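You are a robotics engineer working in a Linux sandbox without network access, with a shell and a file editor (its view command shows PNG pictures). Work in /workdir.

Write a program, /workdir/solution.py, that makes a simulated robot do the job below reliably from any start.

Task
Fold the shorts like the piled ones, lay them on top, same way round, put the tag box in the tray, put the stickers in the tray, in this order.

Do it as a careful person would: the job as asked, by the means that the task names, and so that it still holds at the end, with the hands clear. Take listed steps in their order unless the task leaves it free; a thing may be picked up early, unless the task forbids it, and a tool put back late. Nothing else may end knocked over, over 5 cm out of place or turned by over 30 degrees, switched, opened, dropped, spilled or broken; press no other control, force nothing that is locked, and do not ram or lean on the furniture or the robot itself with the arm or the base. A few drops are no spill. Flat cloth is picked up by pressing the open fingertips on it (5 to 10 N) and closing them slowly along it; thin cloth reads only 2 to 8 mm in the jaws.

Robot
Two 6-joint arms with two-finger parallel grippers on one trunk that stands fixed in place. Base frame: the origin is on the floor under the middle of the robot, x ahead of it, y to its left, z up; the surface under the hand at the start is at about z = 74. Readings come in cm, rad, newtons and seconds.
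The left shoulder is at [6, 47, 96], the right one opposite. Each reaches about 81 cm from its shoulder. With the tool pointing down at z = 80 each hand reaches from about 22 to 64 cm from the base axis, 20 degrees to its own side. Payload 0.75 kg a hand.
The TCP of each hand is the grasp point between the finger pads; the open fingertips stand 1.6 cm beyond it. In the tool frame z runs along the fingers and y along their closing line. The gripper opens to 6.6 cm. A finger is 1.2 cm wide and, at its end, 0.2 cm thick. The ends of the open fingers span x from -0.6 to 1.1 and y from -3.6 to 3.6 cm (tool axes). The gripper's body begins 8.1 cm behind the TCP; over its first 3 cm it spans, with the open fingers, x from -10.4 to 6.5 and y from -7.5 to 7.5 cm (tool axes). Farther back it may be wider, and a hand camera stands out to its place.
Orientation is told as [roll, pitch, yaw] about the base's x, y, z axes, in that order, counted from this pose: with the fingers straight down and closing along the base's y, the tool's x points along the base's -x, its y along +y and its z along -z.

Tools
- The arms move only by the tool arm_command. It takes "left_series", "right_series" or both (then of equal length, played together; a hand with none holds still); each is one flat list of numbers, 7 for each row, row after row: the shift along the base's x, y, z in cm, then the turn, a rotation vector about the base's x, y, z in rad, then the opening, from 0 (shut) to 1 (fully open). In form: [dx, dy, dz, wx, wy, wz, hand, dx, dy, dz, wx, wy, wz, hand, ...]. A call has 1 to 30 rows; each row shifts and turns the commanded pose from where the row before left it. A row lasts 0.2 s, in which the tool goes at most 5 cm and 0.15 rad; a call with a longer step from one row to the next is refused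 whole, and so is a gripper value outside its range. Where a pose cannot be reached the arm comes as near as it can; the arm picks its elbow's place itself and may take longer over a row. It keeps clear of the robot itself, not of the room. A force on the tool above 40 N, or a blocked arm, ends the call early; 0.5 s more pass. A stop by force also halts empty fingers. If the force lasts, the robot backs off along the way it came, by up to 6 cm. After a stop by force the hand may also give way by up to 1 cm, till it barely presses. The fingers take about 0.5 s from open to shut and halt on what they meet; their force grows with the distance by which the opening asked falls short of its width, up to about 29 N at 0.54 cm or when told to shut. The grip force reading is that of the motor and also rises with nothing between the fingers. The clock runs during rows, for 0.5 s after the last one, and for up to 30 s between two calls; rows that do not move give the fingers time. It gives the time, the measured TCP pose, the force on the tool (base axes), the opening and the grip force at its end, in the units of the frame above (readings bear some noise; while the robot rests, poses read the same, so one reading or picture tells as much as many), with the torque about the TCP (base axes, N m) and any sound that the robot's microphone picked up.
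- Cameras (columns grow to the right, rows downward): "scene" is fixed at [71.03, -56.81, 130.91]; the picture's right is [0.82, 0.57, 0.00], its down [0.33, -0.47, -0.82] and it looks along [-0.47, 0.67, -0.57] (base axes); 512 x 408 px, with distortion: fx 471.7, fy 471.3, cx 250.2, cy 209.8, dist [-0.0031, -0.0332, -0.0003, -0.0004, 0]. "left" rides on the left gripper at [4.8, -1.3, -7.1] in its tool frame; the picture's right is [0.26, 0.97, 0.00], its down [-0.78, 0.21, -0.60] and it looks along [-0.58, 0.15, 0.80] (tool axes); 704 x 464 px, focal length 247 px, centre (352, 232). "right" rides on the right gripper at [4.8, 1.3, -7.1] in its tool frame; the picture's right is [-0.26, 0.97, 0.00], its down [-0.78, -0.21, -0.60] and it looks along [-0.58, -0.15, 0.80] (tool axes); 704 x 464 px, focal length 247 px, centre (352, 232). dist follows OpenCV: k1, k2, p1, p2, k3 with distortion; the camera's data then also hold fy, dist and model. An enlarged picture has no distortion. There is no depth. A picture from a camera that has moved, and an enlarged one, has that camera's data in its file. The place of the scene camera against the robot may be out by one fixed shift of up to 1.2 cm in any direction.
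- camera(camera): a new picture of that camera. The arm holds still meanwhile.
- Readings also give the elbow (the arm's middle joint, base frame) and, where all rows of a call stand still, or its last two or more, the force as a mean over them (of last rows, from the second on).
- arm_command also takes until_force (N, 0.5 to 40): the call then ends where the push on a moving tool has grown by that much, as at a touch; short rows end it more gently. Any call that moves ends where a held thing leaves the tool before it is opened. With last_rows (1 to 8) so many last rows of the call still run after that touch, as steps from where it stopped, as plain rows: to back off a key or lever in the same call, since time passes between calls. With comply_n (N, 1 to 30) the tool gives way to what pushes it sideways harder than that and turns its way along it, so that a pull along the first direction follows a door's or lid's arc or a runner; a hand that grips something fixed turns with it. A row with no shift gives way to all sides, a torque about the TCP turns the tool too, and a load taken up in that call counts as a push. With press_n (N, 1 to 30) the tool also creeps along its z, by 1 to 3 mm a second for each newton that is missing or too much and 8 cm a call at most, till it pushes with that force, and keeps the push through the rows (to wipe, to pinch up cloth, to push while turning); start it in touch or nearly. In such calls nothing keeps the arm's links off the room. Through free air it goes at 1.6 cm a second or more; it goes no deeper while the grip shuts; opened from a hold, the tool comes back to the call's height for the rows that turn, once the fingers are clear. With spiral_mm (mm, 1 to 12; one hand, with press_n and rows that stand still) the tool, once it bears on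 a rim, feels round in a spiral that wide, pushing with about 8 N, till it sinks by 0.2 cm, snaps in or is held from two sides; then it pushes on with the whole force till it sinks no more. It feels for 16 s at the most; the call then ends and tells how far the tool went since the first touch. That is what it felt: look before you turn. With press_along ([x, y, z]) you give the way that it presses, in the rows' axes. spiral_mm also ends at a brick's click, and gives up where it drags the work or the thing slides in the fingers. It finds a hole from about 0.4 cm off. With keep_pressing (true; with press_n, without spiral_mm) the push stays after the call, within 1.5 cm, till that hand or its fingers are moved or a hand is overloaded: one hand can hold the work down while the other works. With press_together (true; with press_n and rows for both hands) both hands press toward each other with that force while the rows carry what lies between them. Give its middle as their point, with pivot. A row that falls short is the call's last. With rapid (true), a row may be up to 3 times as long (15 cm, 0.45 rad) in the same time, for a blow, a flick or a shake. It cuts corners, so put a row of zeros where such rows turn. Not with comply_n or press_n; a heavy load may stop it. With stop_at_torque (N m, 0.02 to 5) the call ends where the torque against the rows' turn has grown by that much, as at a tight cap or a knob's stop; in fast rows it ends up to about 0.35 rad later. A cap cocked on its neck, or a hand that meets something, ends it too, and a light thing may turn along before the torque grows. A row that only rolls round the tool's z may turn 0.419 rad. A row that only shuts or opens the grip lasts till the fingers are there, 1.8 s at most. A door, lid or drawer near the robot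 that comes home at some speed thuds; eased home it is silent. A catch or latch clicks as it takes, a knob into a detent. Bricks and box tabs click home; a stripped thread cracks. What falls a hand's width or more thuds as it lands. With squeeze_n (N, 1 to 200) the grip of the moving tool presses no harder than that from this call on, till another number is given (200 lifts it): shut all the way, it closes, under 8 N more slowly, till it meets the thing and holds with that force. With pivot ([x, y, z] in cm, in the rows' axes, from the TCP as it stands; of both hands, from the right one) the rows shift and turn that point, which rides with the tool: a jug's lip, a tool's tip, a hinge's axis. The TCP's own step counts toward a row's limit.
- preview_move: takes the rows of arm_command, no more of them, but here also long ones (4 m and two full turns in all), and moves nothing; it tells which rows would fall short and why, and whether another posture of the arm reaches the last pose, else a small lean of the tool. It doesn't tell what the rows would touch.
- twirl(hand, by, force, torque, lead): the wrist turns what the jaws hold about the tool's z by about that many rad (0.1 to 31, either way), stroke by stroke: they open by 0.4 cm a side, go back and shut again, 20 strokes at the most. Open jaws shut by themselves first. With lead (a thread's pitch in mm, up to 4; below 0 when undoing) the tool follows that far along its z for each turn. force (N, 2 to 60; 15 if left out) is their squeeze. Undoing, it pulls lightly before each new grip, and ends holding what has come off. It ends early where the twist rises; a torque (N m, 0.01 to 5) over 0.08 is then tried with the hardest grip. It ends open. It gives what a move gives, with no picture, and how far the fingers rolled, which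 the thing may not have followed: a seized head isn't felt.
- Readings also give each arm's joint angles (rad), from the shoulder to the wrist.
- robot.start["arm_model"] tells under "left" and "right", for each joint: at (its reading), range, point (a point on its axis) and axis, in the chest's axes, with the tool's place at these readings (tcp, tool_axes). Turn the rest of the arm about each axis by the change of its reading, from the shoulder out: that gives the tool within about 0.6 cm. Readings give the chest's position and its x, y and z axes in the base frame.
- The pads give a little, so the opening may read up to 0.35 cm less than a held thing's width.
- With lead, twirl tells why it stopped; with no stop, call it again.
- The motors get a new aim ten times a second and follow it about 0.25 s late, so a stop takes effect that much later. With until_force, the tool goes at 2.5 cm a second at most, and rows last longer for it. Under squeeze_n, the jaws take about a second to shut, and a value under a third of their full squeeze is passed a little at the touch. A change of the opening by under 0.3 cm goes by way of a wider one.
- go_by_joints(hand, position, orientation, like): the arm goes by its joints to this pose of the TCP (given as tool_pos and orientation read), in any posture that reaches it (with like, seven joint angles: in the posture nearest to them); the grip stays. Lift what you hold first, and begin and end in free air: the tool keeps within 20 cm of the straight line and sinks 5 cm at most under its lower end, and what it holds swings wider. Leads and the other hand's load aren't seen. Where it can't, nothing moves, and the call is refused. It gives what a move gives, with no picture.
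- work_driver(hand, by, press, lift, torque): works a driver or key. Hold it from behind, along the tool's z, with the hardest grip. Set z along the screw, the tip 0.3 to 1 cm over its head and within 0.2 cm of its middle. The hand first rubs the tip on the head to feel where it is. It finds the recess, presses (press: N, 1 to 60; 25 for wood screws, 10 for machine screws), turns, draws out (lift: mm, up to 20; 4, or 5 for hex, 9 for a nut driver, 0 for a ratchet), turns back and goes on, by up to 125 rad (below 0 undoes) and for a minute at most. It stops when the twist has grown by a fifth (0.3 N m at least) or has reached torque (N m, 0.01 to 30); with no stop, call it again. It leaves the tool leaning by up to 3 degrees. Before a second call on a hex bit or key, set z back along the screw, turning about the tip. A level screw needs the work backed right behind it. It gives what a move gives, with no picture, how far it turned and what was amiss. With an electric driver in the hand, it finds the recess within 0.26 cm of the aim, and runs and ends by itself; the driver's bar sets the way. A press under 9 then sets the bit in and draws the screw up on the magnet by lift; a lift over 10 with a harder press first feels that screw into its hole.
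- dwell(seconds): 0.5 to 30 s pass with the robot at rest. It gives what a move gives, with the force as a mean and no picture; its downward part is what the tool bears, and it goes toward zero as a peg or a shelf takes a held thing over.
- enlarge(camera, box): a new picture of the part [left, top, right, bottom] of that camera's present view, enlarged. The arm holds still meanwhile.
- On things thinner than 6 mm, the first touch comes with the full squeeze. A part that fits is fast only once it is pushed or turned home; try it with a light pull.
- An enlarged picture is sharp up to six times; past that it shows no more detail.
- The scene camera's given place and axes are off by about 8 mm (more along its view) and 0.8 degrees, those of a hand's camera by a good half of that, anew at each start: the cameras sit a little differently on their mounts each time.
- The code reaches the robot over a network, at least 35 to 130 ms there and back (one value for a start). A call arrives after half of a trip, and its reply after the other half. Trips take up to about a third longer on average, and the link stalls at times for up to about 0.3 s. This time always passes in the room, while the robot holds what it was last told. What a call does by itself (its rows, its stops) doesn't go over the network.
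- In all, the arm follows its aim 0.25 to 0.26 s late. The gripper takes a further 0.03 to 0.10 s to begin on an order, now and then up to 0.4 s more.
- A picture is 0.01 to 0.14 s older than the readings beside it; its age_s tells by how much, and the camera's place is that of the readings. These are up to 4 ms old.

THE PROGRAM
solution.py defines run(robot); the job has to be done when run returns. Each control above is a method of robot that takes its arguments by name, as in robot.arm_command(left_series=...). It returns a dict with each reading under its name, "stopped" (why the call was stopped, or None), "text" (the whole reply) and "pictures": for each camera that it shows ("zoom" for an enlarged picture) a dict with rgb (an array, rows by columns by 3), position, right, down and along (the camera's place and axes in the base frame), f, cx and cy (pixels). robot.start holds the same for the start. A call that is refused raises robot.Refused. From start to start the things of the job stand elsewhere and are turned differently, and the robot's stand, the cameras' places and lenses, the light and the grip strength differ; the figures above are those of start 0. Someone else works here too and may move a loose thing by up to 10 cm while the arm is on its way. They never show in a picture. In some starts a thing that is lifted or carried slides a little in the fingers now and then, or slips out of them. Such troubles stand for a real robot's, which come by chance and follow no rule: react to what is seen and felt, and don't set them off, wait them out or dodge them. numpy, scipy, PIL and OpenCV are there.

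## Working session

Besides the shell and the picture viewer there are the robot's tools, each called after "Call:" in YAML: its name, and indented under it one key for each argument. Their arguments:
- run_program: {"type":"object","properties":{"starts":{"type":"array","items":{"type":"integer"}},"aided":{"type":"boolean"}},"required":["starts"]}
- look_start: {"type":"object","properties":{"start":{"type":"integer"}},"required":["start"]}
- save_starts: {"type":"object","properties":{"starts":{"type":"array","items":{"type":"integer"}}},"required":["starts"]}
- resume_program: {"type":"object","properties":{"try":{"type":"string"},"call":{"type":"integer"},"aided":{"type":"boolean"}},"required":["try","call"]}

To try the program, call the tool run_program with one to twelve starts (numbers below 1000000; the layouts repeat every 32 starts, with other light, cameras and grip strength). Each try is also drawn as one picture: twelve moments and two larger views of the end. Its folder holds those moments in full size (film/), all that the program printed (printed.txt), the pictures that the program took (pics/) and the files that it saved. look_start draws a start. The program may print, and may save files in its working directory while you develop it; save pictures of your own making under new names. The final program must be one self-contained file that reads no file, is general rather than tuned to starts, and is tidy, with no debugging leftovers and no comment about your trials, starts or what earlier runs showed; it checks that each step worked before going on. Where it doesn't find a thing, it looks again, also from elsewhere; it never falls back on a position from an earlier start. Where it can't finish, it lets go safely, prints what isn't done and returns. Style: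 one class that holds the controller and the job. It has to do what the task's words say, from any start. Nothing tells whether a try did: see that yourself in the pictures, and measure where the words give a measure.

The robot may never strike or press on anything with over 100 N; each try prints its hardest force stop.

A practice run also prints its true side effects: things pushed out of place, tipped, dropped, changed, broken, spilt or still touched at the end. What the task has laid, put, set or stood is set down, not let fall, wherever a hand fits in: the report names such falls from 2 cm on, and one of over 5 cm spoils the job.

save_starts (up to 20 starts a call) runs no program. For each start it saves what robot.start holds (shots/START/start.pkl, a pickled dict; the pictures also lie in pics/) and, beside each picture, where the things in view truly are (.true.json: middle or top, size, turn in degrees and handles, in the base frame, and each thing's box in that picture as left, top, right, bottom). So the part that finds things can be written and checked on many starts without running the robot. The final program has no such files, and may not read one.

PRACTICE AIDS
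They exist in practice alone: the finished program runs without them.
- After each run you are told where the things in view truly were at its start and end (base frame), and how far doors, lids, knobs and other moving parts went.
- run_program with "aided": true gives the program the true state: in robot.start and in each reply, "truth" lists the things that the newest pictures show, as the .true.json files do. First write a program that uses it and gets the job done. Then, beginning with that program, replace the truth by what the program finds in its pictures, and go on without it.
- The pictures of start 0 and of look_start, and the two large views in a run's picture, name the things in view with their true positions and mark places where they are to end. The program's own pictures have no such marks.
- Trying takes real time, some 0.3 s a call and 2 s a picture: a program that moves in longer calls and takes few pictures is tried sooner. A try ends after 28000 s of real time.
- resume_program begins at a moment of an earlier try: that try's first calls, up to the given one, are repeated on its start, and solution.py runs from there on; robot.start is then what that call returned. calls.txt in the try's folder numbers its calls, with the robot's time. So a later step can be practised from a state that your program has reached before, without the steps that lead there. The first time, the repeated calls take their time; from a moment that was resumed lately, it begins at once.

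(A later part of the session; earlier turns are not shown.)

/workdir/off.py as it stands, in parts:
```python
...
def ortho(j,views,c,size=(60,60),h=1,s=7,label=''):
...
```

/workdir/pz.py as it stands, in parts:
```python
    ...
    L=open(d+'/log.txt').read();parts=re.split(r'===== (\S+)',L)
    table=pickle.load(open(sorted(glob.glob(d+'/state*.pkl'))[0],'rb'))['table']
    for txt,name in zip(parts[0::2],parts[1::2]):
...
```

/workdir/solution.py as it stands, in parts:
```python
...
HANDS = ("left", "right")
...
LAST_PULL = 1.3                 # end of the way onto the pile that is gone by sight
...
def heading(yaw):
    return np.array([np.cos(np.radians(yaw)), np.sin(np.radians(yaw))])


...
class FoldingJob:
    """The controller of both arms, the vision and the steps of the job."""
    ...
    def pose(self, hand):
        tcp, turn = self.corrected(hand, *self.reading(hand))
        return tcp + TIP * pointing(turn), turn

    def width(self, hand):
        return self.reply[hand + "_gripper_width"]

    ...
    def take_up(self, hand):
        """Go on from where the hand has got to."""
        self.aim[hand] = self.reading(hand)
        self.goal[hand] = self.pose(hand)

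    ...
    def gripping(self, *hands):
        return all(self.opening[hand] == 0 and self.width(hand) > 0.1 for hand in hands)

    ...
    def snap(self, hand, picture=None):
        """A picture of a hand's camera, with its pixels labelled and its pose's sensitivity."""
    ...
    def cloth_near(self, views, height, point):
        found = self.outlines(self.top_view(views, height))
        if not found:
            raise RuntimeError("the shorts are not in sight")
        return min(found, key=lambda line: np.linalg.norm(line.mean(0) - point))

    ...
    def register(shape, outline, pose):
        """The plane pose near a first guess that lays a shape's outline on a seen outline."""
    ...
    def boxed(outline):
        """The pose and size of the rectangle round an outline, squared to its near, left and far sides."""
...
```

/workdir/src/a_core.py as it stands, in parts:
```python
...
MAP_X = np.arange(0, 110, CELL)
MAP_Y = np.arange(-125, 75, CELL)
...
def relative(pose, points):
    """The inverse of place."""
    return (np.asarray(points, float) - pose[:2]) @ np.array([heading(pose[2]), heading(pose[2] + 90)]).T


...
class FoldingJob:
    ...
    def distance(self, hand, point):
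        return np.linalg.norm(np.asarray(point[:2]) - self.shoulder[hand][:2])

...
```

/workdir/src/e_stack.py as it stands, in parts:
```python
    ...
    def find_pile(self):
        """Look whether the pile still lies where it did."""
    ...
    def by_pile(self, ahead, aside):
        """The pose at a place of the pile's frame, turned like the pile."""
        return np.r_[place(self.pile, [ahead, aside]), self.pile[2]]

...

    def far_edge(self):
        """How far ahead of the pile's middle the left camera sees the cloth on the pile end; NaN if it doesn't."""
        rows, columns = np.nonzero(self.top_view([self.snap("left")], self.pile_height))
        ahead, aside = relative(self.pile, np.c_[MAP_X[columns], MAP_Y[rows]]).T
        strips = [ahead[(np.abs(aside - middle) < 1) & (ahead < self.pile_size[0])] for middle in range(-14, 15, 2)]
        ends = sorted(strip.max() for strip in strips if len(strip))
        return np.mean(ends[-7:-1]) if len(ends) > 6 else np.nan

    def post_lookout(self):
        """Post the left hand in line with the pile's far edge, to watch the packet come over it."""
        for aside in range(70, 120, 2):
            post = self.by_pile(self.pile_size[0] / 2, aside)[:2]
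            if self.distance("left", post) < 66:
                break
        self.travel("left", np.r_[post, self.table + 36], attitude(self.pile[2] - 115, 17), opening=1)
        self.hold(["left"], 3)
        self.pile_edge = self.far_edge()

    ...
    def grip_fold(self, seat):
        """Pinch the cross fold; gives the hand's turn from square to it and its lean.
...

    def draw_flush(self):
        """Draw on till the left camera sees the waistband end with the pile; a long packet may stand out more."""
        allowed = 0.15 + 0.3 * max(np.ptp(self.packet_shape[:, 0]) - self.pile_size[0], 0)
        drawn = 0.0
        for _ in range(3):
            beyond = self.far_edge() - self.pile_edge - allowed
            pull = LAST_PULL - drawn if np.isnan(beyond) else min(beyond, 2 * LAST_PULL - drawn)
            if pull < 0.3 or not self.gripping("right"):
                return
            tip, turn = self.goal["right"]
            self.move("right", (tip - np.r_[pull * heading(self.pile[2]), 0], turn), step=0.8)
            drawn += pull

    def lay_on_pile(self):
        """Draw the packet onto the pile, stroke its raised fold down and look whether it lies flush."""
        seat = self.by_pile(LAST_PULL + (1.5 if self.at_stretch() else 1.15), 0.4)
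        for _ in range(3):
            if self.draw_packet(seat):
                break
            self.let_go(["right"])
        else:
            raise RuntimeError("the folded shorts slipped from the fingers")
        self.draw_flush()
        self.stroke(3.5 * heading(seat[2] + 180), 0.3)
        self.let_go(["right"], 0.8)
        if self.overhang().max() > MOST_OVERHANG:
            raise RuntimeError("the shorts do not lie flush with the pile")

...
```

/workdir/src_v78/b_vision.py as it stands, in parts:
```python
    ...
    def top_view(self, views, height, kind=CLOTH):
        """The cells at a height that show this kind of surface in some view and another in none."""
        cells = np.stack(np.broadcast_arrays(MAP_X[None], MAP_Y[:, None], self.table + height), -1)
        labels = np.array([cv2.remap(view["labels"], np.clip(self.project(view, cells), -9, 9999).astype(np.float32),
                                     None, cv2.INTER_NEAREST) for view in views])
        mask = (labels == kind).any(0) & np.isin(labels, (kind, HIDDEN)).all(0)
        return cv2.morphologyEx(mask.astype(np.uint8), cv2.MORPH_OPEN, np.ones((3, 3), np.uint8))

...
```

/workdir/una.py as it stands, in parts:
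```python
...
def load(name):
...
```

```bash
cd /workdir && cat > near.py <<'EOF'
from una import *
import multiprocessing as mp
def one2(name):
    cv2.setNumThreads(1)
    j=load(name);V=j.V;W=j.W
    last=max(i for i,v in enumerate(V) if v['hand']=='right')
    L=[v for v in V[20:last] if v['hand']=='left']
    first=[i for i,v in enumerate(V) if v is L[0]][0]
    before=[v for v in V[:first] if v['hand']=='right'][-4:]
    def strips(views,h):
        rows,cols=np.nonzero(j.top_view(views,h))
        a,s=relative(j.pile,np.c_[MAP_X[cols],MAP_Y[rows]]).T
        S=[a[(np.abs(s-m)<1)&(np.abs(a)<j.pile_size[0])] for m in range(14,-15,-2)]
        return np.array([[x.min(),x.max()] if len(x) else [np.nan]*2 for x in S])
    ims=[ortho(j,[v],j.pile,(46,46),3.3,6,name[-3:])[0] for v in (L[0],L[1],L[-1])]
    return dict(name=name,L=[strips([v],3.3) for v in L],B=strips(before,2.8),P=strips(W[-2],2.8),E=strips(W[-1],2.8),ims=ims,files=[v['file'] for v in L],
        dist=j.distance('right',j.by_pile(j.pile_size[0]/2,0)))
if __name__=='__main__':
    N=[d[5:] for r in sys.argv[1:] for d in sorted(glob.glob(f'runs/{r}*'))]
    with mp.get_context('spawn').Pool(2) as p: R=p.map(one2,N)
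    pickle.dump(R,open('near.pkl','wb'))
    np.set_printoptions(precision=1,linewidth=200,suppress=True,sign=' ')
    for r in sorted(R,key=lambda r:r['dist']):
        L=r['L']
        print(r['name'][-3:],'d%.0f n%d'%(r['dist'],len(L)),'left cam',(L[1]-L[0])[1:8,0],'last',(L[-1]-L[0])[1:4,0],'| right cam end',(r['E']-r['B'])[[1,3,5,7,9,11],0],'pre %.1f'%np.nanmedian((r['P']-r['B'])[1:12,0]))
EOF
time OMP_NUM_THREADS=1 OPENBLAS_NUM_THREADS=1 timeout 400 python3 near.py 086 087 088
```

```text
348 d48 n4 left cam [ 0.  -0.2  0.  -0.2 -0.5 -0.5 -0.7] last [ 0.  -0.2  0. ] | right cam end [-0.  -0.   0.  -0.2 -0.5 -0.2] pre 1.6
331 d53 n4 left cam [-1.5 -1.7 -0.8 -0.3  0.  -0.5 -0.3] last [-0.8 -1.7 -1.5] | right cam end [-0.  -0.3 -0.5 -0.3 -0.4 -0.3] pre 1.6
341 d54 n2 left cam [ 0.  -0.2 -0.   0.  -0.1 -0.  -0.2] last [ 0.  -0.2 -0. ] | right cam end [ 0.  -0.1  0.   0.   0.   0. ] pre 0.1
340 d54 n4 left cam [ 0.  0.  0.  0. -0.  0. -0.] last [ 0.  0.  0.] | right cam end [ 0.  0.  0.  0.  0. -0.] pre 2.6
355 d55 n4 left cam [-0.1  0.   0.  -0.4 -0.5 -0.5 -0.5] last [ 0.  -0.7 -1.2] | right cam end [-0.  -0.  -0.2 -0.  -0.2 -0.3] pre 2.6
323 d55 n3 left cam [ 0.   0.   0.   0.  -0.3 -0.5 -0.5] last [ 0.   0.  -0.2] | right cam end [ 0.   0.   0.  -0.5  0.  -0.1] pre 2.6
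322 d55 n3 left cam [-0.   0.  -0.   0.  -0.2 -0.2 -0.5] last [-0.  -0.5 -0.7] | right cam end [-0.  -0.2 -0.5 -0.5 -0.2 -0.2] pre 2.0
327 d55 n4 left cam [-0.7 -0.5 -0.5 -0.5 -0.7 -0.7 -0.5] last [-0.7 -0.5 -0.5] | right cam end [-0.2  0.2  0.   0.   0.   0. ] pre 0.0
328 d55 n4 left cam [-0.5 -0.7 -0.7 -0.5 -0.7 -0.7 -0.8] last [-0.5 -1.  -1. ] | right cam end [ 0.2  0.   0.2  0.   0.  -0. ] pre -0.0
354 d55 n2 left cam [-1.2 -1.2 -0.8 -1.  -0.8 -0.7 -0.5] last [-1.2 -1.2 -0.8] | right cam end [-0.   0.   0.  -0.2 -0.2 -0.2] pre 3.3
333 d55 n4 left cam [ 0.7  0.   0.  -0.5 -0.7 -0.8 -1. ] last [ 0.7  0.   0. ] | right cam end [-0.2  0.  -0.2 -0.5 -0.7 -0.7] pre 1.8
338 d56 n4 left cam [-0.2 -0.2 -0.2 -1.  -1.2 -1.2 -1. ] last [-0.2 -0.5 -0.8] | right cam end [-0.   0.  -0.2 -0.2  0.   0. ] pre 1.0
336 d56 n4 left cam [ 0.1 -0.1  0.1 -0.  -0.3 -0.2 -0.2] last [ 0.2 -0.1 -0.3] | right cam end [-0.   0.  -0.1 -0.3 -0.3 -0.6] pre 2.3
329 d56 n4 left cam [ 0.5  0.2 -0.4 -0.5 -0.7 -0.7 -0.8] last [ 0.  -0.8 -1.4] | right cam end [-0.  -0.2 -0.2 -0.2 -0.2 -0.2] pre 3.8
325 d56 n2 left cam [-0.4 -0.4 -0.4 -0.2 -0.5 -0.5 -0.7] last [-0.4 -0.4 -0.4] | right cam end [-0.3 -0.3 -0.2 -0.2 -0.5 -0.6] pre 3.6
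352 d57 n2 left cam [-0.1  0.1 -0.1 -0.  -0.2 -0.  -0.1] last [-0.1  0.1 -0.1] | right cam end [ 0.1  0.1  0.1  0.2  0.2  0.2] pre 4.2
320 d57 n4 left cam [ 0.   0.  -0.1 -0.3 -0.3 -0.  -0.6] last [ 0.   0.  -0.4] | right cam end [ 0.  -0.3 -0.3 -0.6 -0.8 -0.8] pre 4.4
326 d57 n4 left cam [-1.  -0.5 -0.  -0.  -0.2 -0.2 -0.2] last [-1.5 -1.  -0.8] | right cam end [ 0.   0.   0.   0.  -0.2 -0.2] pre 1.0
351 d58 n4 left cam [-0.2  0.2  0.1  0.   0.2 -0.2 -0.5] last [-0.2  0.2  0.1] | right cam end [-0.   0.  -0.2 -0.2  0.  -0.2] pre 2.6
342 d58 n4 left cam [-0.4 -0.3 -0.3 -0.2 -0.2 -0.4 -0.3] last [-0.4 -0.3 -0.3] | right cam end [-0.1 -0.2 -0.3 -0.3 -0.3 -0.4] pre 2.1
347 d58 n4 left cam [-0.2 -0.2 -0.3 -0.3 -0.2 -0.2  0. ] last [-0.2 -0.2 -0.3] | right cam end [-0.2 -0.  -0.5 -0.7 -1.2 -1.5] pre 2.0
332 d59 n4 left cam [ 0.1  0.   0.  -0.1  0.   0.  -0.1] last [ 0.1  0.   0. ] | right cam end [ 0.  0.  0. -0. -0.  0.] pre 0.2
343 d59 n3 left cam [-0.2 -0.7 -1.5 -1.7 -1.5 -1.7 -2. ] last [-0.2 -1.  -1.5] | right cam end [-0.5 -0.5 -1.  -1.  -0.5 -0.5] pre 4.3
324 d60 n4 left cam [-0.3 -0.4 -0.2 -0.3 -0.2 -0.6 -0.4] last [-0.3 -0.4 -0.2] | right cam end [-0.6 -0.7 -0.8 -0.8 -1.  -1.2] pre 4.8
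339 d60 n2 left cam [-0.7 -0.5 -0.5 -0.5 -0.7 -0.5 -0.7] last [-0.7 -0.5 -0.5] | right cam end [-0.7 -0.5 -0.3 -0.2 -0.5 -0.7] pre 0.2
344 d60 n4 left cam [-0.2  0.2  0.3 -0.   0.  -0.2 -0.3] last [-0.2  0.5 -0.2] | right cam end [-0.  -0.2 -0.5 -0.5 -0.5 -0.3] pre 1.3
330 d61 n4 left cam [ 0.2 -0.2 -0.5 -0.6 -0.8 -0.7 -0.9] last [-0.5 -1.5 -1.8] | right cam end [-0.2 -0.3 -0.5 -0.8 -0.6 -0.6] pre -0.1
349 d62 n4 left cam [-0.5 -0.7 -0.7 -0.7 -0.5 -0.5 -0.5] last [-0.5 -0.7 -0.7] | right cam end [-0.5 -0.7 -0.5 -0.2 -0.2 -0.2] pre 3.3
350 d63 n4 left cam [-0.5 -0.5 -0.5 -0.5 -0.2 -0.3 -0.2] last [-0.5 -0.5 -0.7] | right cam end [-0.5 -0.4 -0.5 -0.7 -0.7 -0.8] pre 0.2
334 d64 n4 left cam [ 0.1 -0.1 -0.1 -0.1 -0.1  0.2 -0.1] last [ 0.1  0.  -0.4] | right cam end [-0.3 -0.7 -0.8 -0.8 -0.7 -0.4] pre 0.2
335 d64 n4 left cam [-0.7 -0.1 -0.5 -0.7 -0.7 -0.5 -0.5] last [-0.5 -0.5 -0.7] | right cam end [-0.8 -0.7 -0.7 -0.5 -0.3 -0.2] pre 1.3
345 d64 n2 left cam [-1.7 -1.5 -1.5 -2.  -2.  -2.  -2. ] last [-1.7 -1.5 -1.5] | right cam end [-1.5 -1.5 -1.5 -1.2 -1.2 -1. ] pre 2.2
337 d65 n4 left cam [-1.5 -1.7 -1.5 -1.2 -1.3 -1.5 -1.2] last [-1.5 -1.7 -1.5] | right cam end [-1.2 -1.3 -1.2 -1.2 -1.2 -0.8] pre 1.9
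346 d66 n2 left cam [-2.6 -2.7 -3.  -2.3 -2.5 -1.9 -1.8] last [-2.6 -2.7 -3. ] | right cam end [-3.  -2.6 -2.5 -2.3 -2.  -1.6] pre 3.9
353 d66 n4 left cam [-1.3 -1.2 -1.  -1.  -1.2 -1.2 -1.2] last [-1.3 -1.2 -1.2] | right cam end [-1.5 -1.2 -1.5 -1.2 -1.  -1. ] pre 4.5
321 d67 n4 left cam [-1.  -1.2 -1.  -1.2 -1.3 -1.2 -1.2] last [-1.  -1.  -1.2] | right cam end [-1.2 -1.2 -1.2 -1.2 -0.7 -0.5] pre 3.0
real	1m12.886s
user	2m11.661s
sys	0m2.453s
```

```bash
cd /workdir && cat mk3.py; echo ------; cat mk2.py; echo -----; ls runs | tail -45 | head -12; sed -n 205,275p runs/088_start346/calls.txt | tr '\n' ';'; ls runs/088_start346/pics | grep png | tail -42 | tr '\n' ' '; python3 -c "
import pickle
for r in pickle.load(open('near.pkl','rb')):
    if r['dist']>62: print(r['files'])"
```

```text
# mk3.py experiment.py RUN step : states of all starts of RUN after step, keyed by the right tool's reading
import sys,pickle,glob,re
s=''.join(open(f).read() for f in sorted(glob.glob('src/[a-y]_*.py')))+open('dev.py').read()
S={}
for d in sorted(glob.glob(f'runs/{sys.argv[2]}_*')):
    m=re.search(r'\[(\d+)\] ===== '+sys.argv[3]+r' (\S+)',open(d+'/log.txt').read())
    if m: S[float(m[2])]=(int(d.split('start')[1]),open(f'{d}/state{m[1]}.pkl','rb').read().hex(),int(m[1]));print(d[5:],m[1],end='; ')
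s+=f"STATES={S}\ndef resumed(robot):\n    k,*st=STATES[min(STATES,key=lambda t:abs(t-robot.start['time_s']))]\n    return Dev(robot,*st),k\n"
s+=open(sys.argv[1]).read()
compile(s,'solution.py','exec');open('solution.py','w').write(s)
used=set(re.findall(r'self\.(\w+)',s));have=set(re.findall(r'def (\w+)',s))|{n for l in s.split('\n') if ' = ' in l for n in re.findall(r'self\.(\w+)',l.split(' = ')[0])}
print('undefined:',used-have-{'P'},len(s))
------
# mk2.py experiment.py [try call]
import sys,pickle,glob
K={tuple(pickle.load(open(f,'rb'))['pictures']['scene']['position'].round(2).tolist()):int(f.split('/')[1]) for f in glob.glob('shots/*/start.pkl')}
import json
K.update({tuple(round(x,2) for x in json.load(open(f))['position']):int(f.split('start')[1].split('/')[0]) for f in glob.glob('runs/0[34]*/pics/000_scene.json')})
s=''.join(open(f).read() for f in sorted(glob.glob('src/[a-y]_*.py')))+open('dev.py').read()
s+=f"KEYS={K}\ndef which(robot):\n    p=robot.start['pictures']['scene']['position']\n    return KEYS[min(KEYS,key=lambda k:np.linalg.norm(p-k))]\n"
s+=f"STATE={(open(f'runs/{sys.argv[2]}/state{sys.argv[3]}.pkl','rb').read().hex(),int(sys.argv[3])) if len(sys.argv)>2 else ()}\n"
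s+=open(sys.argv[1]).read()
compile(s,'solution.py','exec');open('solution.py','w').write(s)

import re
used=set(re.findall(r'self\.(\w+)',s));have=set(re.findall(r'def (\w+)',s))|{n for l in s.split('\n') if ' = ' in l for n in re.findall(r'self\.(\w+)',l.split(' = ')[0])}
print('undefined:',used-have-{'P'})
-----
080_start209
080_start225
080_start257
080_start289
081_start181
082_start181
083_start181
084_start181
085_start181
086_start320
086_start321
086_start322
205 321.4 s arm_command;206 323.0 s arm_command;207 325.3 s arm_command;208 325.4 s camera;209 326.5 s arm_command;210 326.6 s camera;211 329.6 s arm_command;212 329.6 s camera;213 330.8 s arm_command;214 330.8 s camera;215 334.5 s arm_command;216 335.2 s arm_command;217 336.0 s arm_command;218 336.8 s arm_command;219 339.5 s arm_command;220 342.4 s arm_command;221 343.3 s arm_command;222 345.3 s arm_command;223 346.2 s arm_command;224 347.0 s arm_command;225 347.7 s arm_command;226 354.3 s arm_command;227 359.9 s arm_command;228 360.6 s arm_command;229 361.4 s arm_command;230 362.1 s arm_command;231 362.2 s camera;232 364.3 s arm_command;233 365.6 s arm_command;234 367.2 s arm_command;235 368.9 s arm_command;236 370.9 s arm_command;237 370.9 s camera;238 373.1 s arm_command;239 373.1 s camera;240 376.0 s arm_command;241 376.0 s camera;242 377.2 s arm_command;243 377.2 s camera;244 380.1 s arm_command;245 384.7 s arm_command;246 384.7 s camera;247 385.9 s arm_command;248 385.9 s camera;249 388.7 s arm_command;250 388.8 s camera;251 390.0 s arm_command;252 390.0 s camera;253 392.8 s arm_command;254 392.9 s camera;255 394.0 s arm_command;256 394.1 s camera;257 401.6 s arm_command;258 401.6 s camera;259 402.0 s preview_move;260 403.4 s arm_command;261 404.1 s arm_command;262 404.9 s arm_command;263 405.6 s arm_command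;264 406.8 s arm_command;265 407.5 s arm_command;266 410.1 s arm_command;267 411.2 s arm_command;268 412.0 s arm_command;269 412.8 s arm_command;270 415.4 s arm_command;271 416.1 s arm_command;272 416.9 s arm_command;273 417.6 s arm_command;274 418.9 s arm_command;275 419.6 s arm_command;182_right.png 184_right.png 186_right.png 189_right.png 203_right.png 205_right.png 207_right.png 210_right.png 212_right.png 214_right.png 216_right.png 218_right.png 220_right.png 223_right.png 225_right.png 227_right.png 230_left.png 243_right.png 245_right.png 247_right.png 249_right.png 268_left.png 274_right.png 276_right.png 278_right.png 280_right.png 284_left.png 286_left.png 288_left.png 290_left.png 292_left.png 294_left.png 296_left.png 321_left.png 323_left.png 325_left.png 327_left.png 329_left.png 331_left.png 333_left.png 335_left.png 356_left.png ['runs/086_start321/pics/276_left.png', 'runs/086_start321/pics/333_left.png', 'runs/086_start321/pics/335_left.png', 'runs/086_start321/pics/337_left.png']
['runs/087_start334/pics/284_left.png', 'runs/087_start334/pics/325_left.png', 'runs/087_start334/pics/327_left.png', 'runs/087_start334/pics/329_left.png']
['runs/087_start335/pics/279_left.png', 'runs/087_start335/pics/318_left.png', 'runs/087_start335/pics/320_left.png', 'runs/087_start335/pics/322_left.png']
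['runs/087_start337/pics/263_left.png', 'runs/087_start337/pics/305_left.png', 'runs/087_start337/pics/307_left.png', 'runs/087_start337/pics/309_left.png']
['runs/088_start345/pics/296_left.png', 'runs/088_start345/pics/334_left.png']
['runs/088_start346/pics/230_left.png', 'runs/088_start346/pics/268_left.png']
['runs/088_start350/pics/234_left.png', 'runs/088_start350/pics/273_left.png', 'runs/088_start350/pics/275_left.png', 'runs/088_start350/pics/277_left.png']
['runs/088_start353/pics/248_left.png', 'runs/088_start353/pics/287_left.png', 'runs/088_start353/pics/289_left.png', 'runs/088_start353/pics/292_left.png']
```

```bash
cd /workdir && cp -r src src_v86 && python3 - <<'EOF'
s=open('src/e_stack.py').read()
a=s.index('    def far_edge(self):');b=s.index('    def post_lookout(self):')
s=s[:a]+'''    def pile_ends(self):
        """Where the left camera sees the pile's cloth begin, strip by strip, and end; NaN where it doesn't."""
        rows, columns = np.nonzero(self.top_view([self.snap("left")], self.pile_height))
        ahead, aside = relative(self.pile, np.c_[MAP_X[columns], MAP_Y[rows]]).T
        strips = [ahead[(np.abs(aside - middle) < 1) & (np.abs(ahead) < self.pile_size[0])]
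                  for middle in range(-14, 15, 2)]
        near = np.array([strip.min() if len(strip) else np.nan for strip in strips[-8:-1]])
        far = sorted(strip.max() for strip in strips if len(strip))
        return near, np.mean(far[-7:-1]) if len(far) > 6 else np.nan

'''+s[b:]
s=s.replace("self.pile_edge = self.far_edge()","self.pile_near, self.pile_far = self.pile_ends()")
a=s.index('    def draw_flush(self):');b=s.index('    def lay_on_pile(self):')
s=s[:a]+'''    def draw_flush(self):
        """Draw on till the left camera sees the waistband end with the pile, which may have slid along.

        A long packet may stand out more.
        """
        allowed = 0.15 + 0.3 * max(np.ptp(self.packet_shape[:, 0]) - self.pile_size[0], 0)
        near, far = self.pile_ends()
        slid = np.clip(np.nan_to_num(np.sort(self.pile_near - near)[1]), 0, 4)
        drawn = 0.0
        for _ in range(3):
            beyond = far - self.pile_far + slid - allowed
            pull = LAST_PULL - drawn if np.isnan(beyond) else min(beyond, 2 * LAST_PULL + slid - drawn)
            if pull < 0.3 or not self.gripping("right"):
                return
            tip, turn = self.goal["right"]
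            self.move("right", (tip - np.r_[pull * heading(self.pile[2]), 0], turn), step=0.8)
            drawn += pull
            far = self.pile_ends()[1]

'''+s[b:]
open('src/e_stack.py','w').write(s)
EOF
cat > mkstate.py <<'EOF'
from una import *
import multiprocessing as mp
def one2(name):
    cv2.setNumThreads(1)
    j=load(name);W=j.W;V=j.V
    last=max(i for i,v in enumerate(V) if v['hand']=='right')
    Li=[i for i in range(20,last) if V[i]['hand']=='left']
    R=[v for v in V[:Li[0]] if v['hand']=='right']
    g=j.by_pile(30,j.pile_size[1]+3)
    q=j.cloth_near(R[-8:-4],1.5,g[:2]);q=q[(np.abs(relative(j.pile,q))>j.pile_size/2+2.5).any(1)]
    j.lie=j.register(j.pile_shape,q,j.boxed(q)[0])[0];j.packet_shape=relative(j.lie,q)
    j.watch=lambda c:R[-4:];j.find_pile();del j.watch
    j.snap=lambda h:V[Li[0]];j.pile_near,j.pile_far=j.pile_ends();del j.snap
    j.first_lie=np.array([26.,-30,0]);j.side_lie=j.lie.copy()
    guess=j.by_pile(31,0);o=j.cloth_near(W[-2],1.5,guess[:2]);o=o[(np.abs(relative(j.pile,o))>j.pile_size/2+2.5).any(1)]
    j.lie=j.register(j.packet_shape,o,guess)[0]
    cams=[l.split() for l in open(f'runs/{name}/calls.txt') if 'camera' in l]
    c=cams[Li[1]-1-2];c0=cams[Li[0]-2]
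    d={k:v for k,v in j.__dict__.items() if k not in('robot','V','W','reply','aim','goal')}
    print(name,c,c0,flush=True)
    return float(c[1]),float(c0[1]),pickle.dumps(d).hex()
if __name__=='__main__':
    with mp.get_context('spawn').Pool(2) as p: R=p.map(one2,sys.argv[1:])
    pickle.dump(R,open('states.pkl','wb'))
EOF
cat src/*.py > solution.py; head -5 off.py; time OMP_NUM_THREADS=1 OPENBLAS_NUM_THREADS=1 python3 mkstate.py 088_start346 088_start345 087_start337 088_start353 086_start321 088_start347 087_start341 088_start350
cat > y1.py <<'EOF'
import pickle
class Probe(FoldingJob):
    def play(self,tracks,**o):
        ok=FoldingJob.play(self,tracks,**o)
        if self.watching and (len(tracks['right'])>1):
            n,f=self.pile_ends();tip,turn=self.pose('right')
            print(len(tracks['right']),o.get('press_n'),'tip',relative(self.pile,tip[:2]).round(1),round(tip[2]-74,1),turn.as_euler('ZXY',degrees=True).round(),'w',self.width('right'),'slid',(self.pile_near-n).round(1),'far',round(f-self.pile_far,1))
        return ok
    def move(self,hand,*w,step=4.0,opening=None,**o):
        if step==0.55:
            rows=self.rows(hand,w,step,opening)
            for i in range(0,len(rows),15): ok=self.play({hand:rows[i:i+15]},**o)
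            return ok
        return FoldingJob.move(self,hand,*w,step=step,opening=opening,**o)
    def overhang(self):
        self.watching=False;o=FoldingJob.overhang(self);print('overhang',o.ravel().round(1));return o*0
def run(robot):
    t=robot.start['time_s'];s=min(STATES,key=lambda s:abs(s[0]-t))
    j=Probe.__new__(Probe);j.__dict__.update(pickle.loads(bytes.fromhex(s[2])));j.robot=robot;j.reply=robot.dwell(seconds=0.5);j.aim={};j.goal={}
    j.opening={'left':1.0,'right':1.0}
    for h in HANDS: j.take_up(h)
    j.watching=True
    n,f=j.pile_ends();print('before',(j.pile_near-n).round(1))
    j.lay_on_pile()
EOF
cat > mk4.py <<'EOF'
import sys,glob,pickle
s=''.join(open(f).read() for f in sorted(glob.glob('src/[a-y]_*.py')))+f"\nSTATES={pickle.load(open('states.pkl','rb'))}\n"+open(sys.argv[1]).read()
compile(s,'s','exec');open('solution.py','w').write(s)
EOF
python3 mk4.py y1.py
```

```text
import pickle,glob,cv2,numpy as np,json,sys
np.set_printoptions(precision=2,suppress=True,linewidth=170)
exec(''.join(open(f).read() for f in sorted(glob.glob('/workdir/src/[a-y]_*.py'))))
class Rb:
    def __init__(s,k): s.start=pickle.load(open(f'/workdir/shots/{k%32}/start.pkl','rb'))
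088_start346 ['214', '330.8', 's', 'camera'] ['197', '304.7', 's', 'camera']
088_start345 ['275', '419.0', 's', 'camera'] ['257', '391.2', 's', 'camera']
088_start353 ['231', '337.6', 's', 'camera'] ['213', '310.0', 's', 'camera']
087_start337 ['245', '368.9', 's', 'camera'] ['227', '341.2', 's', 'camera']
086_start321 ['275', '419.6', 's', 'camera'] ['238', '367.6', 's', 'camera']
088_start347 ['251', '384.0', 's', 'camera'] ['232', '355.2', 's', 'camera']
087_start341 ['256', '396.8', 's', 'camera'] ['239', '368.4', 's', 'camera']
088_start350 ['219', '313.3', 's', 'camera'] ['202', '287.1', 's', 'camera']
real	0m16.768s
user	0m30.447s
sys	0m0.846s
```

Call:
resume_program:
  try: "088_start346"
  call: 214

```text
start 346: the program ran to its end; ended at 386 s after 57 calls; force stops 0; side effects: none; picture: runs/089_start346/film.png
truly, at the start (base frame, cm): red shorts middle [48.8, -38.0, 74.3], its own corners (two of the hem, then the upper outer ends) [[25.0, -6.3, 74.6], [25.0, -69.7, 74.6], [73.0, -57.8, 74.7], [72.9, -18.5, 75.1]], the middle of its top edge [73.0, -38.0, 74.2], 100% lying open; tag box middle [34.4, 12.5, 75.4], turned 113.0 degrees; order tray top [48.0, 6.0, 74.4], turned -90.0 degrees; stickers middle [32.5, 2.0, 75.3], turned 33.0 degrees; tray middle [48.0, 6.0, 76.0], turned -90.0 degrees
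truly, at the end (base frame, cm): red shorts middle [42.6, -86.0, 78.0], its own corners (two of the hem, then the upper outer ends) [[47.3, -103.7, 77.3], [49.5, -102.7, 78.0], [57.9, -91.6, 77.7], [54.2, -95.7, 78.9]], the middle of its top edge [58.3, -77.2, 79.8], 32% lying open; tag box middle [34.4, 12.5, 75.4], turned 113.0 degrees; order tray top [48.0, 6.0, 74.4], turned -90.0 degrees; stickers middle [32.5, 2.0, 75.3], turned 33.0 degrees; tray middle [48.0, 6.0, 76.0], turned -90.0 degrees; folded red shorts middle [44.0, -88.3, 76.4], turned -93.0 degrees; folded red shorts middle [43.1, -89.2, 74.8], turned -95.0 degrees
before [-0.4 -0.1  0.2 -0.3  0.2 -0.1  0.1]
15 None tip [17.7  1. ] 4.6 [-77.   8. -44.] w 5.28 slid [-0.4 -0.1  0.2 -0.4  0.2 -0.4 -0.1] far 13.4
10 8 tip [18.8  0.7] 2.5 [-76.  10. -44.] w 5.28 slid [-0.5 -0.4 -0.2 -0.4 -0.1 -0.5 -0.2] far 13.4
5 8 tip [18.9  0.7] 2.4 [-75.  10. -44.] w 5.26 slid [-0.5 -0.7 -0.2 -0.4 -0.2 -0.5 -0.2] far 13.4
5 8 tip [18.9  0.7] 2.4 [-75.  10. -44.] w 5.26 slid [-0.5 -0.4 -0.2 -0.4 -0.1 -0.5 -0.5] far 13.4
5 8 tip [19.2  0.7] 1.8 [-76.  11. -45.] w 0.86 slid [-0.5 -0.1  0.2 -0.2  0.2 -0.4  0.1] far 13.4
2 None tip [19.2  0.8] 1.8 [-76.  11. -44.] w 0.86 slid [-0.4 -0.1 -0.1 -0.2  0.2 -0.4  0.1] far 13.4
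7 None tip [18.3  0.8] 7.7 [-81.   1. -44.] w 0.76 slid [-0.5 -0.1  0.2 -0.2  0.2 -0.4  0.1] far 13.4
15 None tip [10.5  1.1] 10.9 [-81.   1. -43.] w 0.76 slid [-0.1 -0.1  0.2 -0.2  0.2 -0.4  0.1] far 13.4
15 None tip [3.6 1.4] 7.8 [-81.   1. -44.] w 0.76 slid [-0.1 -0.1  0.2 -0.2  0.2 -0.4  0.1] far 12.3
15 None tip [-4.   1.5] 7.5 [-81.   2. -44.] w 0.76 slid [-0.5 -0.1  0.2 -0.2  0.2 -0.5  0.1] far 4.9
10 None tip [-9.2  1.5] 7.7 [-81.   1. -44.] w 0.76 slid [-0.1 -0.1  0.2 -0.2  0.2 -0.4  0.1] far 2.1
2 None tip [-10.4   1.5] 5.0 [-81.   0. -44.] w 0.8 slid [ 0.2  0.2  0.2 -0.1  0.2 -0.4  0.1] far 1.5
2 None tip [-11.2   1.7] 5.1 [-80.   0. -43.] w 0.8 slid [ 1.   0.6  0.9  0.2  0.2 -0.4  0.1] far 0.9
2 None tip [-11.6   1.8] 5.1 [-80.   1. -44.] w 3.28 slid [ 1.5  1.2  1.1  0.7  0.7 -0.1  0.1] far 0.4
4 None tip [-16.5   1.6] 4.5 [-82.  -1. -42.] w 3.28 slid [2.1 1.8 1.7 1.  1.  0.4 0.2] far 0.3
2 None tip [-16.5   1.6] 4.5 [-82.  -1. -42.] w 5.28 slid [1.8 1.8 1.4 1.  1.  0.4 0.1] far 0.4
6 None tip [-17.3   3.7] 13.4 [-82.  -1. -42.] w 5.28 slid [1.8 1.7 1.7 1.  1.  0.4 0.1] far 0.4
overhang [1.  0.3 1.6 1. ]
```

```bash
cd /workdir && ls runs | tail -1 && cat runs/$(ls runs | tail -1)/printed.txt
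```

```text
089_start346
before [-0.4 -0.1  0.2 -0.3  0.2 -0.1  0.1]
15 None tip [17.7  1. ] 4.6 [-77.   8. -44.] w 5.28 slid [-0.4 -0.1  0.2 -0.4  0.2 -0.4 -0.1] far 13.4
10 8 tip [18.8  0.7] 2.5 [-76.  10. -44.] w 5.28 slid [-0.5 -0.4 -0.2 -0.4 -0.1 -0.5 -0.2] far 13.4
5 8 tip [18.9  0.7] 2.4 [-75.  10. -44.] w 5.26 slid [-0.5 -0.7 -0.2 -0.4 -0.2 -0.5 -0.2] far 13.4
5 8 tip [18.9  0.7] 2.4 [-75.  10. -44.] w 5.26 slid [-0.5 -0.4 -0.2 -0.4 -0.1 -0.5 -0.5] far 13.4
5 8 tip [19.2  0.7] 1.8 [-76.  11. -45.] w 0.86 slid [-0.5 -0.1  0.2 -0.2  0.2 -0.4  0.1] far 13.4
2 None tip [19.2  0.8] 1.8 [-76.  11. -44.] w 0.86 slid [-0.4 -0.1 -0.1 -0.2  0.2 -0.4  0.1] far 13.4
7 None tip [18.3  0.8] 7.7 [-81.   1. -44.] w 0.76 slid [-0.5 -0.1  0.2 -0.2  0.2 -0.4  0.1] far 13.4
15 None tip [10.5  1.1] 10.9 [-81.   1. -43.] w 0.76 slid [-0.1 -0.1  0.2 -0.2  0.2 -0.4  0.1] far 13.4
15 None tip [3.6 1.4] 7.8 [-81.   1. -44.] w 0.76 slid [-0.1 -0.1  0.2 -0.2  0.2 -0.4  0.1] far 12.3
15 None tip [-4.   1.5] 7.5 [-81.   2. -44.] w 0.76 slid [-0.5 -0.1  0.2 -0.2  0.2 -0.5  0.1] far 4.9
10 None tip [-9.2  1.5] 7.7 [-81.   1. -44.] w 0.76 slid [-0.1 -0.1  0.2 -0.2  0.2 -0.4  0.1] far 2.1
2 None tip [-10.4   1.5] 5.0 [-81.   0. -44.] w 0.8 slid [ 0.2  0.2  0.2 -0.1  0.2 -0.4  0.1] far 1.5
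2 None tip [-11.2   1.7] 5.1 [-80.   0. -43.] w 0.8 slid [ 1.   0.6  0.9  0.2  0.2 -0.4  0.1] far 0.9
2 None tip [-11.6   1.8] 5.1 [-80.   1. -44.] w 3.28 slid [ 1.5  1.2  1.1  0.7  0.7 -0.1  0.1] far 0.4
4 None tip [-16.5   1.6] 4.5 [-82.  -1. -42.] w 3.28 slid [2.1 1.8 1.7 1.  1.  0.4 0.2] far 0.3
2 None tip [-16.5   1.6] 4.5 [-82.  -1. -42.] w 5.28 slid [1.8 1.8 1.4 1.  1.  0.4 0.1] far 0.4
6 None tip [-17.3   3.7] 13.4 [-82.  -1. -42.] w 5.28 slid [1.8 1.7 1.7 1.  1.  0.4 0.1] far 0.4
overhang [1.  0.3 1.6 1. ]
```

```bash
cd /workdir && cat > y2.py <<'EOF'
import pickle
class Probe(FoldingJob):
    def pile_ends(self):
        n,f=FoldingJob.pile_ends(self);tip,turn=self.pose('right')
        print('tip',relative(self.pile,tip[:2]).round(1),round(tip[2]-74,1),'w',self.width('right'),'slid',(self.pile_near-n).round(1),'far',round(f-self.pile_far,1))
        return n,f
    def overhang(self):
        o=FoldingJob.overhang(self);print('overhang',o.ravel().round(1));return o*0
def run(robot):
    t=robot.start['time_s'];s=min(STATES,key=lambda s:abs(s[0]-t))
    j=Probe.__new__(Probe);j.__dict__.update(pickle.loads(bytes.fromhex(s[2])));j.robot=robot;j.reply=robot.dwell(seconds=0.5);j.aim={};j.goal={}
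    j.opening={'left':1.0,'right':1.0}
    for h in HANDS: j.take_up(h)
    j.lay_on_pile()
EOF
python3 mk4.py y2.py; python3 - <<'EOF'
import glob,cv2,numpy as np
F=sorted(glob.glob('runs/089_start346/pics/*left.png'));print(len(F))
F=F[-20:]
ims=[]
for f in F[5:17]:
    im=cv2.imread(f);r=im[...,2].astype(int)-im[...,1]
    if not ims:
        ys,xs=np.nonzero(cv2.erode((r>45).astype(np.uint8),np.ones((5,5))));box=(max(ys.min()-50,0),ys.max()+15,xs.min()-15,xs.max()+15)
    c=im[box[0]:box[1],box[2]:box[3]];ims.append(cv2.resize(c,(600,int(600*c.shape[0]/c.shape[1])),interpolation=cv2.INTER_CUBIC))
cv2.imwrite('view/l.png',np.vstack([np.hstack(ims[i:i+3]) for i in (0,3,6)]))
EOF
```

```text
22
```

Call:
resume_program:
  try: "088_start346"
  call: 214

```text
start 346: the program ran to its end; ended at 382 s after 36 calls; force stops 0; side effects: none; picture: runs/090_start346/film.png
truly, at the start (base frame, cm): red shorts middle [48.8, -38.0, 74.3], its own corners (two of the hem, then the upper outer ends) [[25.0, -6.3, 74.6], [25.0, -69.7, 74.6], [73.0, -57.8, 74.7], [72.9, -18.5, 75.1]], the middle of its top edge [73.0, -38.0, 74.2], 100% lying open; tag box middle [34.4, 12.5, 75.4], turned 113.0 degrees; order tray top [48.0, 6.0, 74.4], turned -90.0 degrees; stickers middle [32.5, 2.0, 75.3], turned 33.0 degrees; tray middle [48.0, 6.0, 76.0], turned -90.0 degrees
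truly, at the end (base frame, cm): red shorts middle [42.7, -85.9, 78.1], its own corners (two of the hem, then the upper outer ends) [[48.1, -103.3, 77.3], [50.0, -102.4, 78.1], [58.1, -91.0, 77.7], [54.9, -94.7, 78.9]], the middle of its top edge [58.0, -76.0, 79.9], 31% lying open; tag box middle [34.4, 12.5, 75.4], turned 113.0 degrees; order tray top [48.0, 6.0, 74.4], turned -90.0 degrees; stickers middle [32.5, 2.0, 75.3], turned 33.0 degrees; tray middle [48.0, 6.0, 76.0], turned -90.0 degrees; folded red shorts middle [43.9, -88.3, 76.4], turned -93.0 degrees; folded red shorts middle [43.1, -89.2, 74.8], turned -95.0 degrees
tip [-9.8  1.5] 5.3 w 0.76 slid [ 0.2  0.   0.2  0.2  0.2 -0.1  0.1] far 1.4
tip [-10.1   1.6] 5.2 w 0.78 slid [ 0.2  0.3  0.2  0.2  0.2 -0.4  0.1] far 1.3
tip [-10.8   1.7] 5.1 w 0.8 slid [ 1.   1.   1.   0.7  0.7 -0.1  0.1] far 0.8
tip [-11.2   1.7] 5.1 w 0.8 slid [1.5 1.2 1.7 1.  0.9 0.2 0.1] far 0.5
overhang [0.5 0.  0.9 0.5]
```

View /workdir/view/l.png

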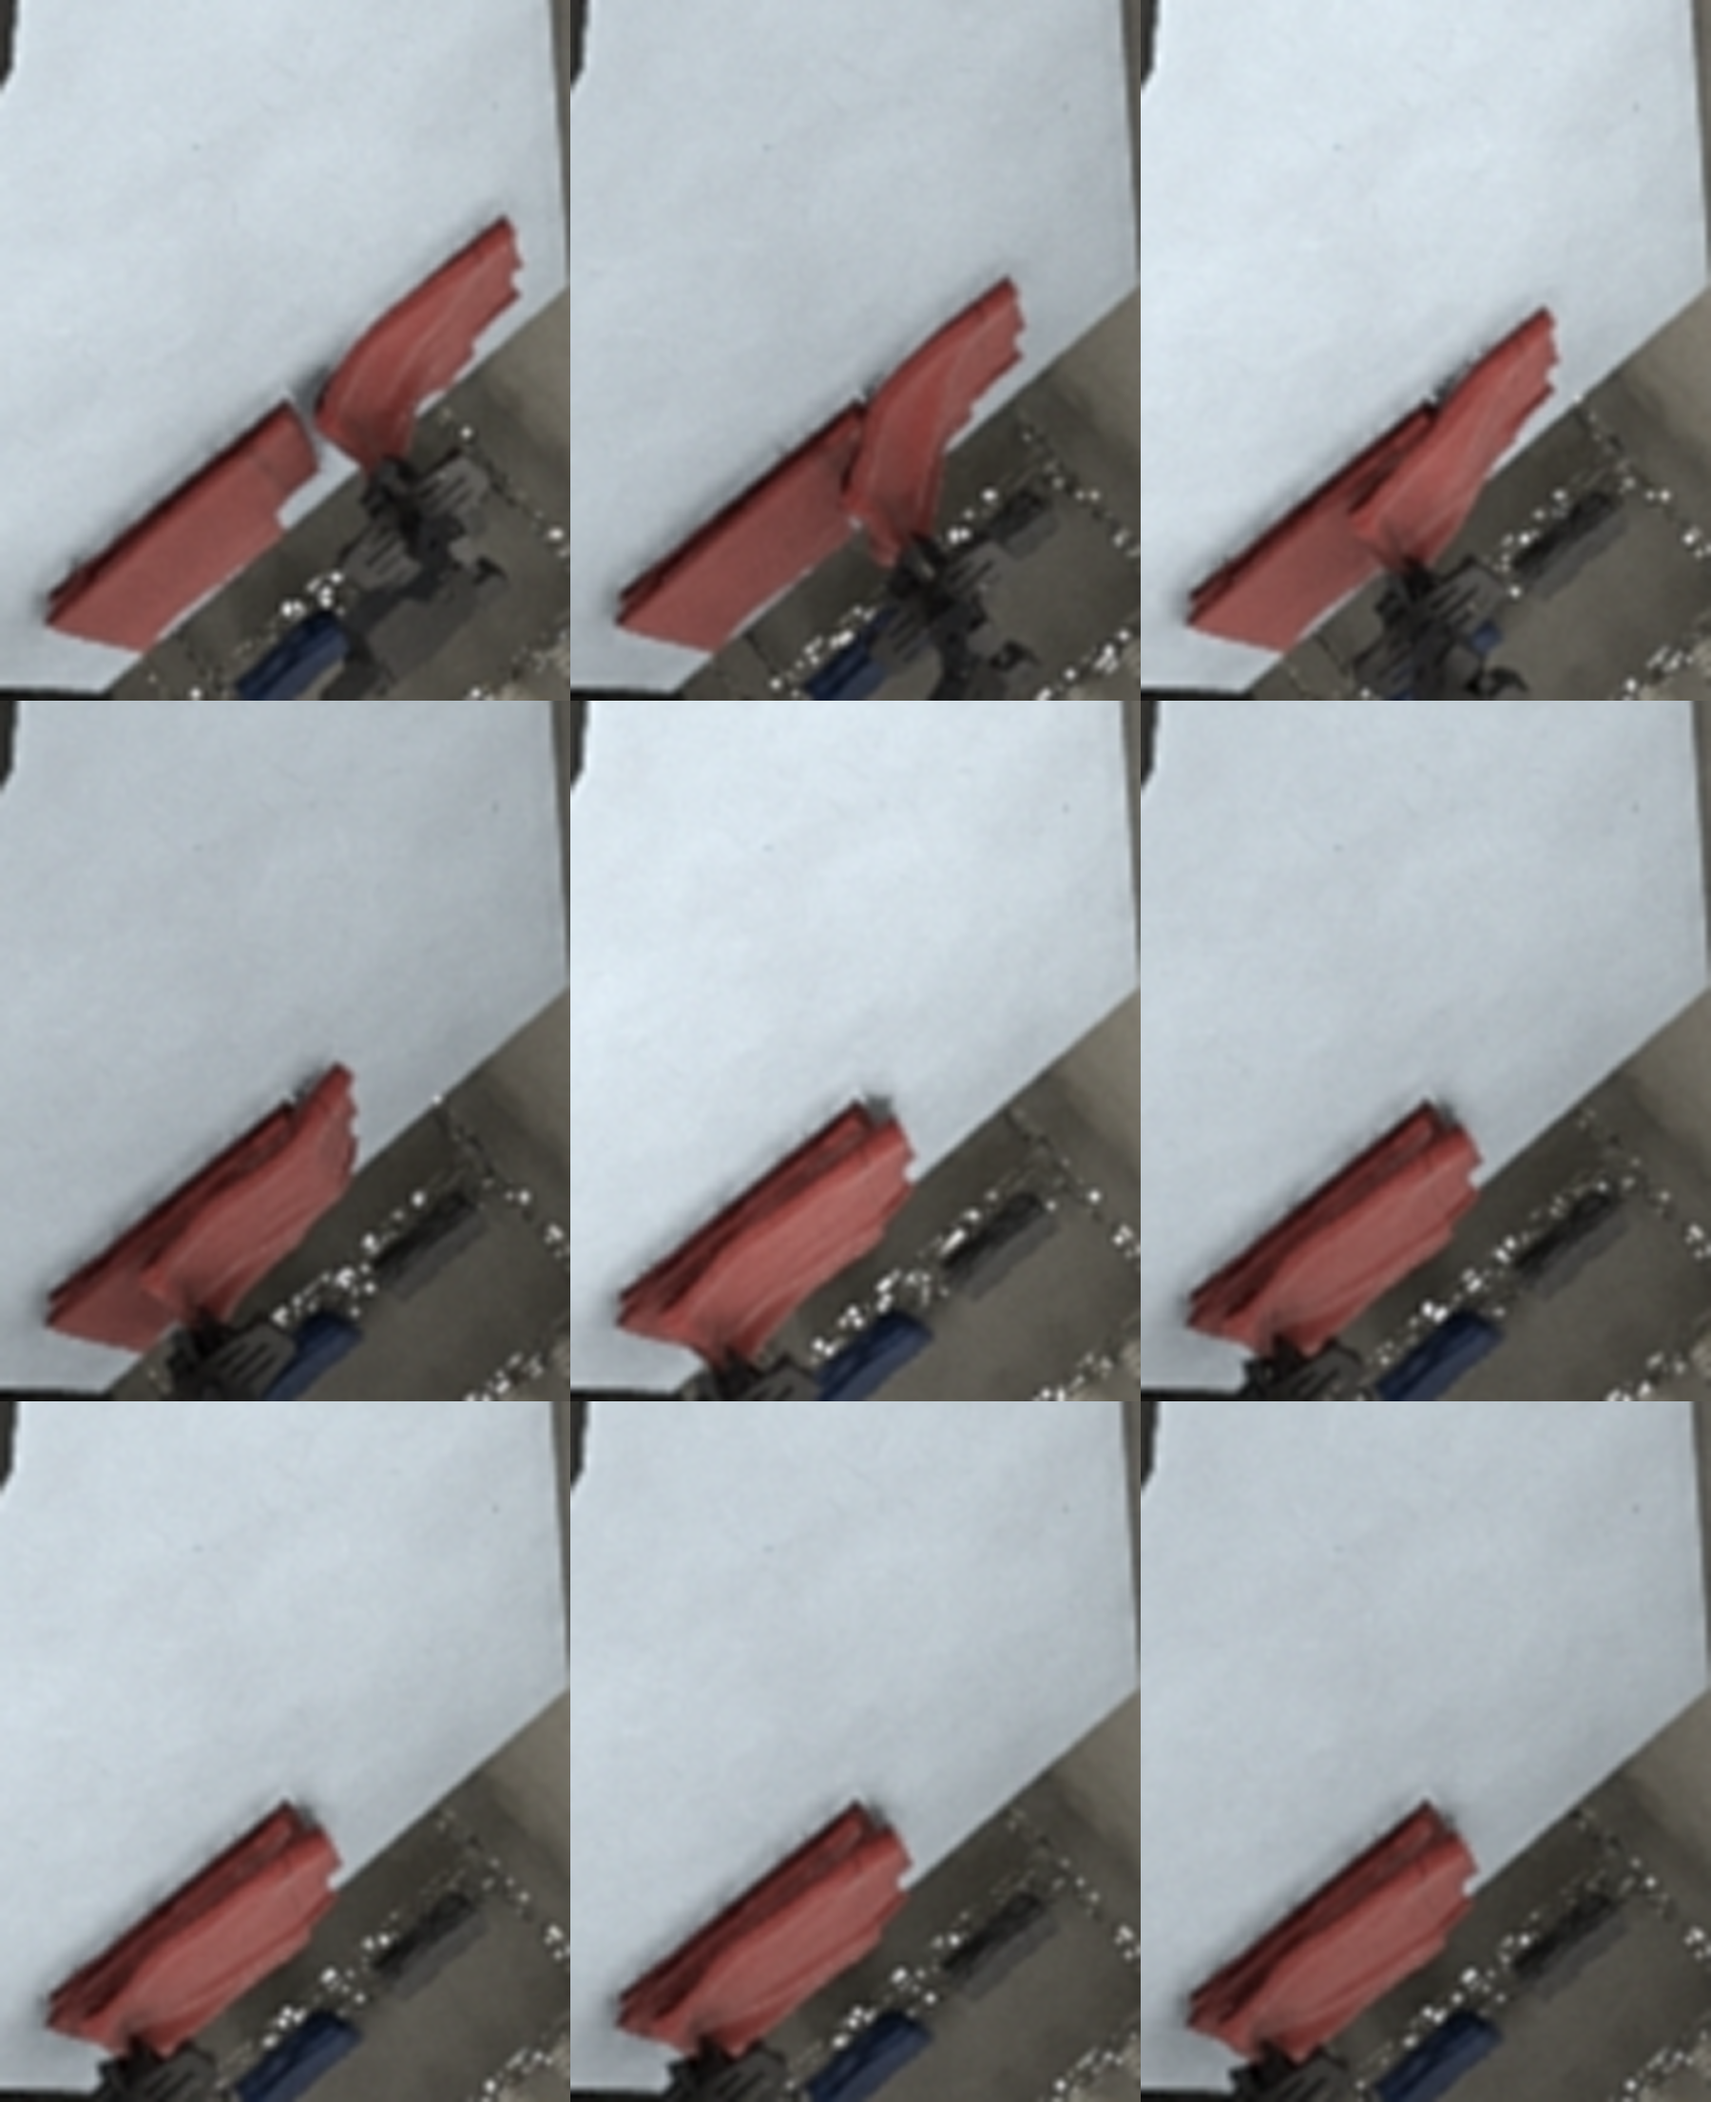

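```bash
cd /workdir && python3 - <<'EOF'
s=open('y2.py').read()
s=s.replace("    def overhang(self):","""    def grip_fold(self,seat):
        r=FoldingJob.grip_fold(self,seat);self.pile_height-=1.5;return r
    def draw_flush(self):
        self.pile_height+=1.5;FoldingJob.draw_flush(self)
    def overhang(self):""")
open('y3.py','w').write(s)
import glob,pickle,re
H=[]
for d in sorted(glob.glob('runs/0[4-8]*')):
    F=sorted(glob.glob(d+'/state*.pkl'))
    for f in F[-1:]:
        try:
            st=pickle.load(open(f,'rb'));H.append((int(d.split('start')[1]),round(float(st['pile_height']),1)))
        except Exception as e: pass
print(sorted(set(H)))
EOF
python3 mk4.py y3.py
```

```text
[(1, 3.3), (14, 3.3), (17, 3.3), (25, 3.3), (25, 3.4), (26, 3.4), (33, 3.2), (33, 3.3), (35, 3.4), (36, 3.3), (37, 3.4), (38, 3.4), (39, 3.5), (40, 3.5), (41, 3.4), (42, 3.5), (43, 3.5), (44, 3.4), (45, 3.3), (46, 3.2), (47, 3.4), (48, 3.6), (49, 3.2), (50, 3.4), (54, 3.2), (56, 3.4), (57, 3.4), (57, 3.5), (58, 3.3), (58, 3.4), (59, 3.6), (61, 3.2), (62, 3.4), (63, 3.6), (65, 3.1), (65, 3.2), (79, 3.2), (81, 3.3), (81, 3.4), (89, 3.4), (90, 3.4), (93, 3.3), (97, 3.2), (98, 3.4), (113, 3.9), (115, 3.3), (121, 3.3), (122, 3.3), (124, 3.4), (129, 3.1), (164, 3.2), (168, 3.6), (174, 3.3), (177, 3.3), (181, 3.4), (185, 3.5), (186, 3.3), (188, 3.4), (193, 3.3), (195, 3.7), (209, 3.4), (225, 3.2), (257, 3.3), (289, 3.1)]
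```

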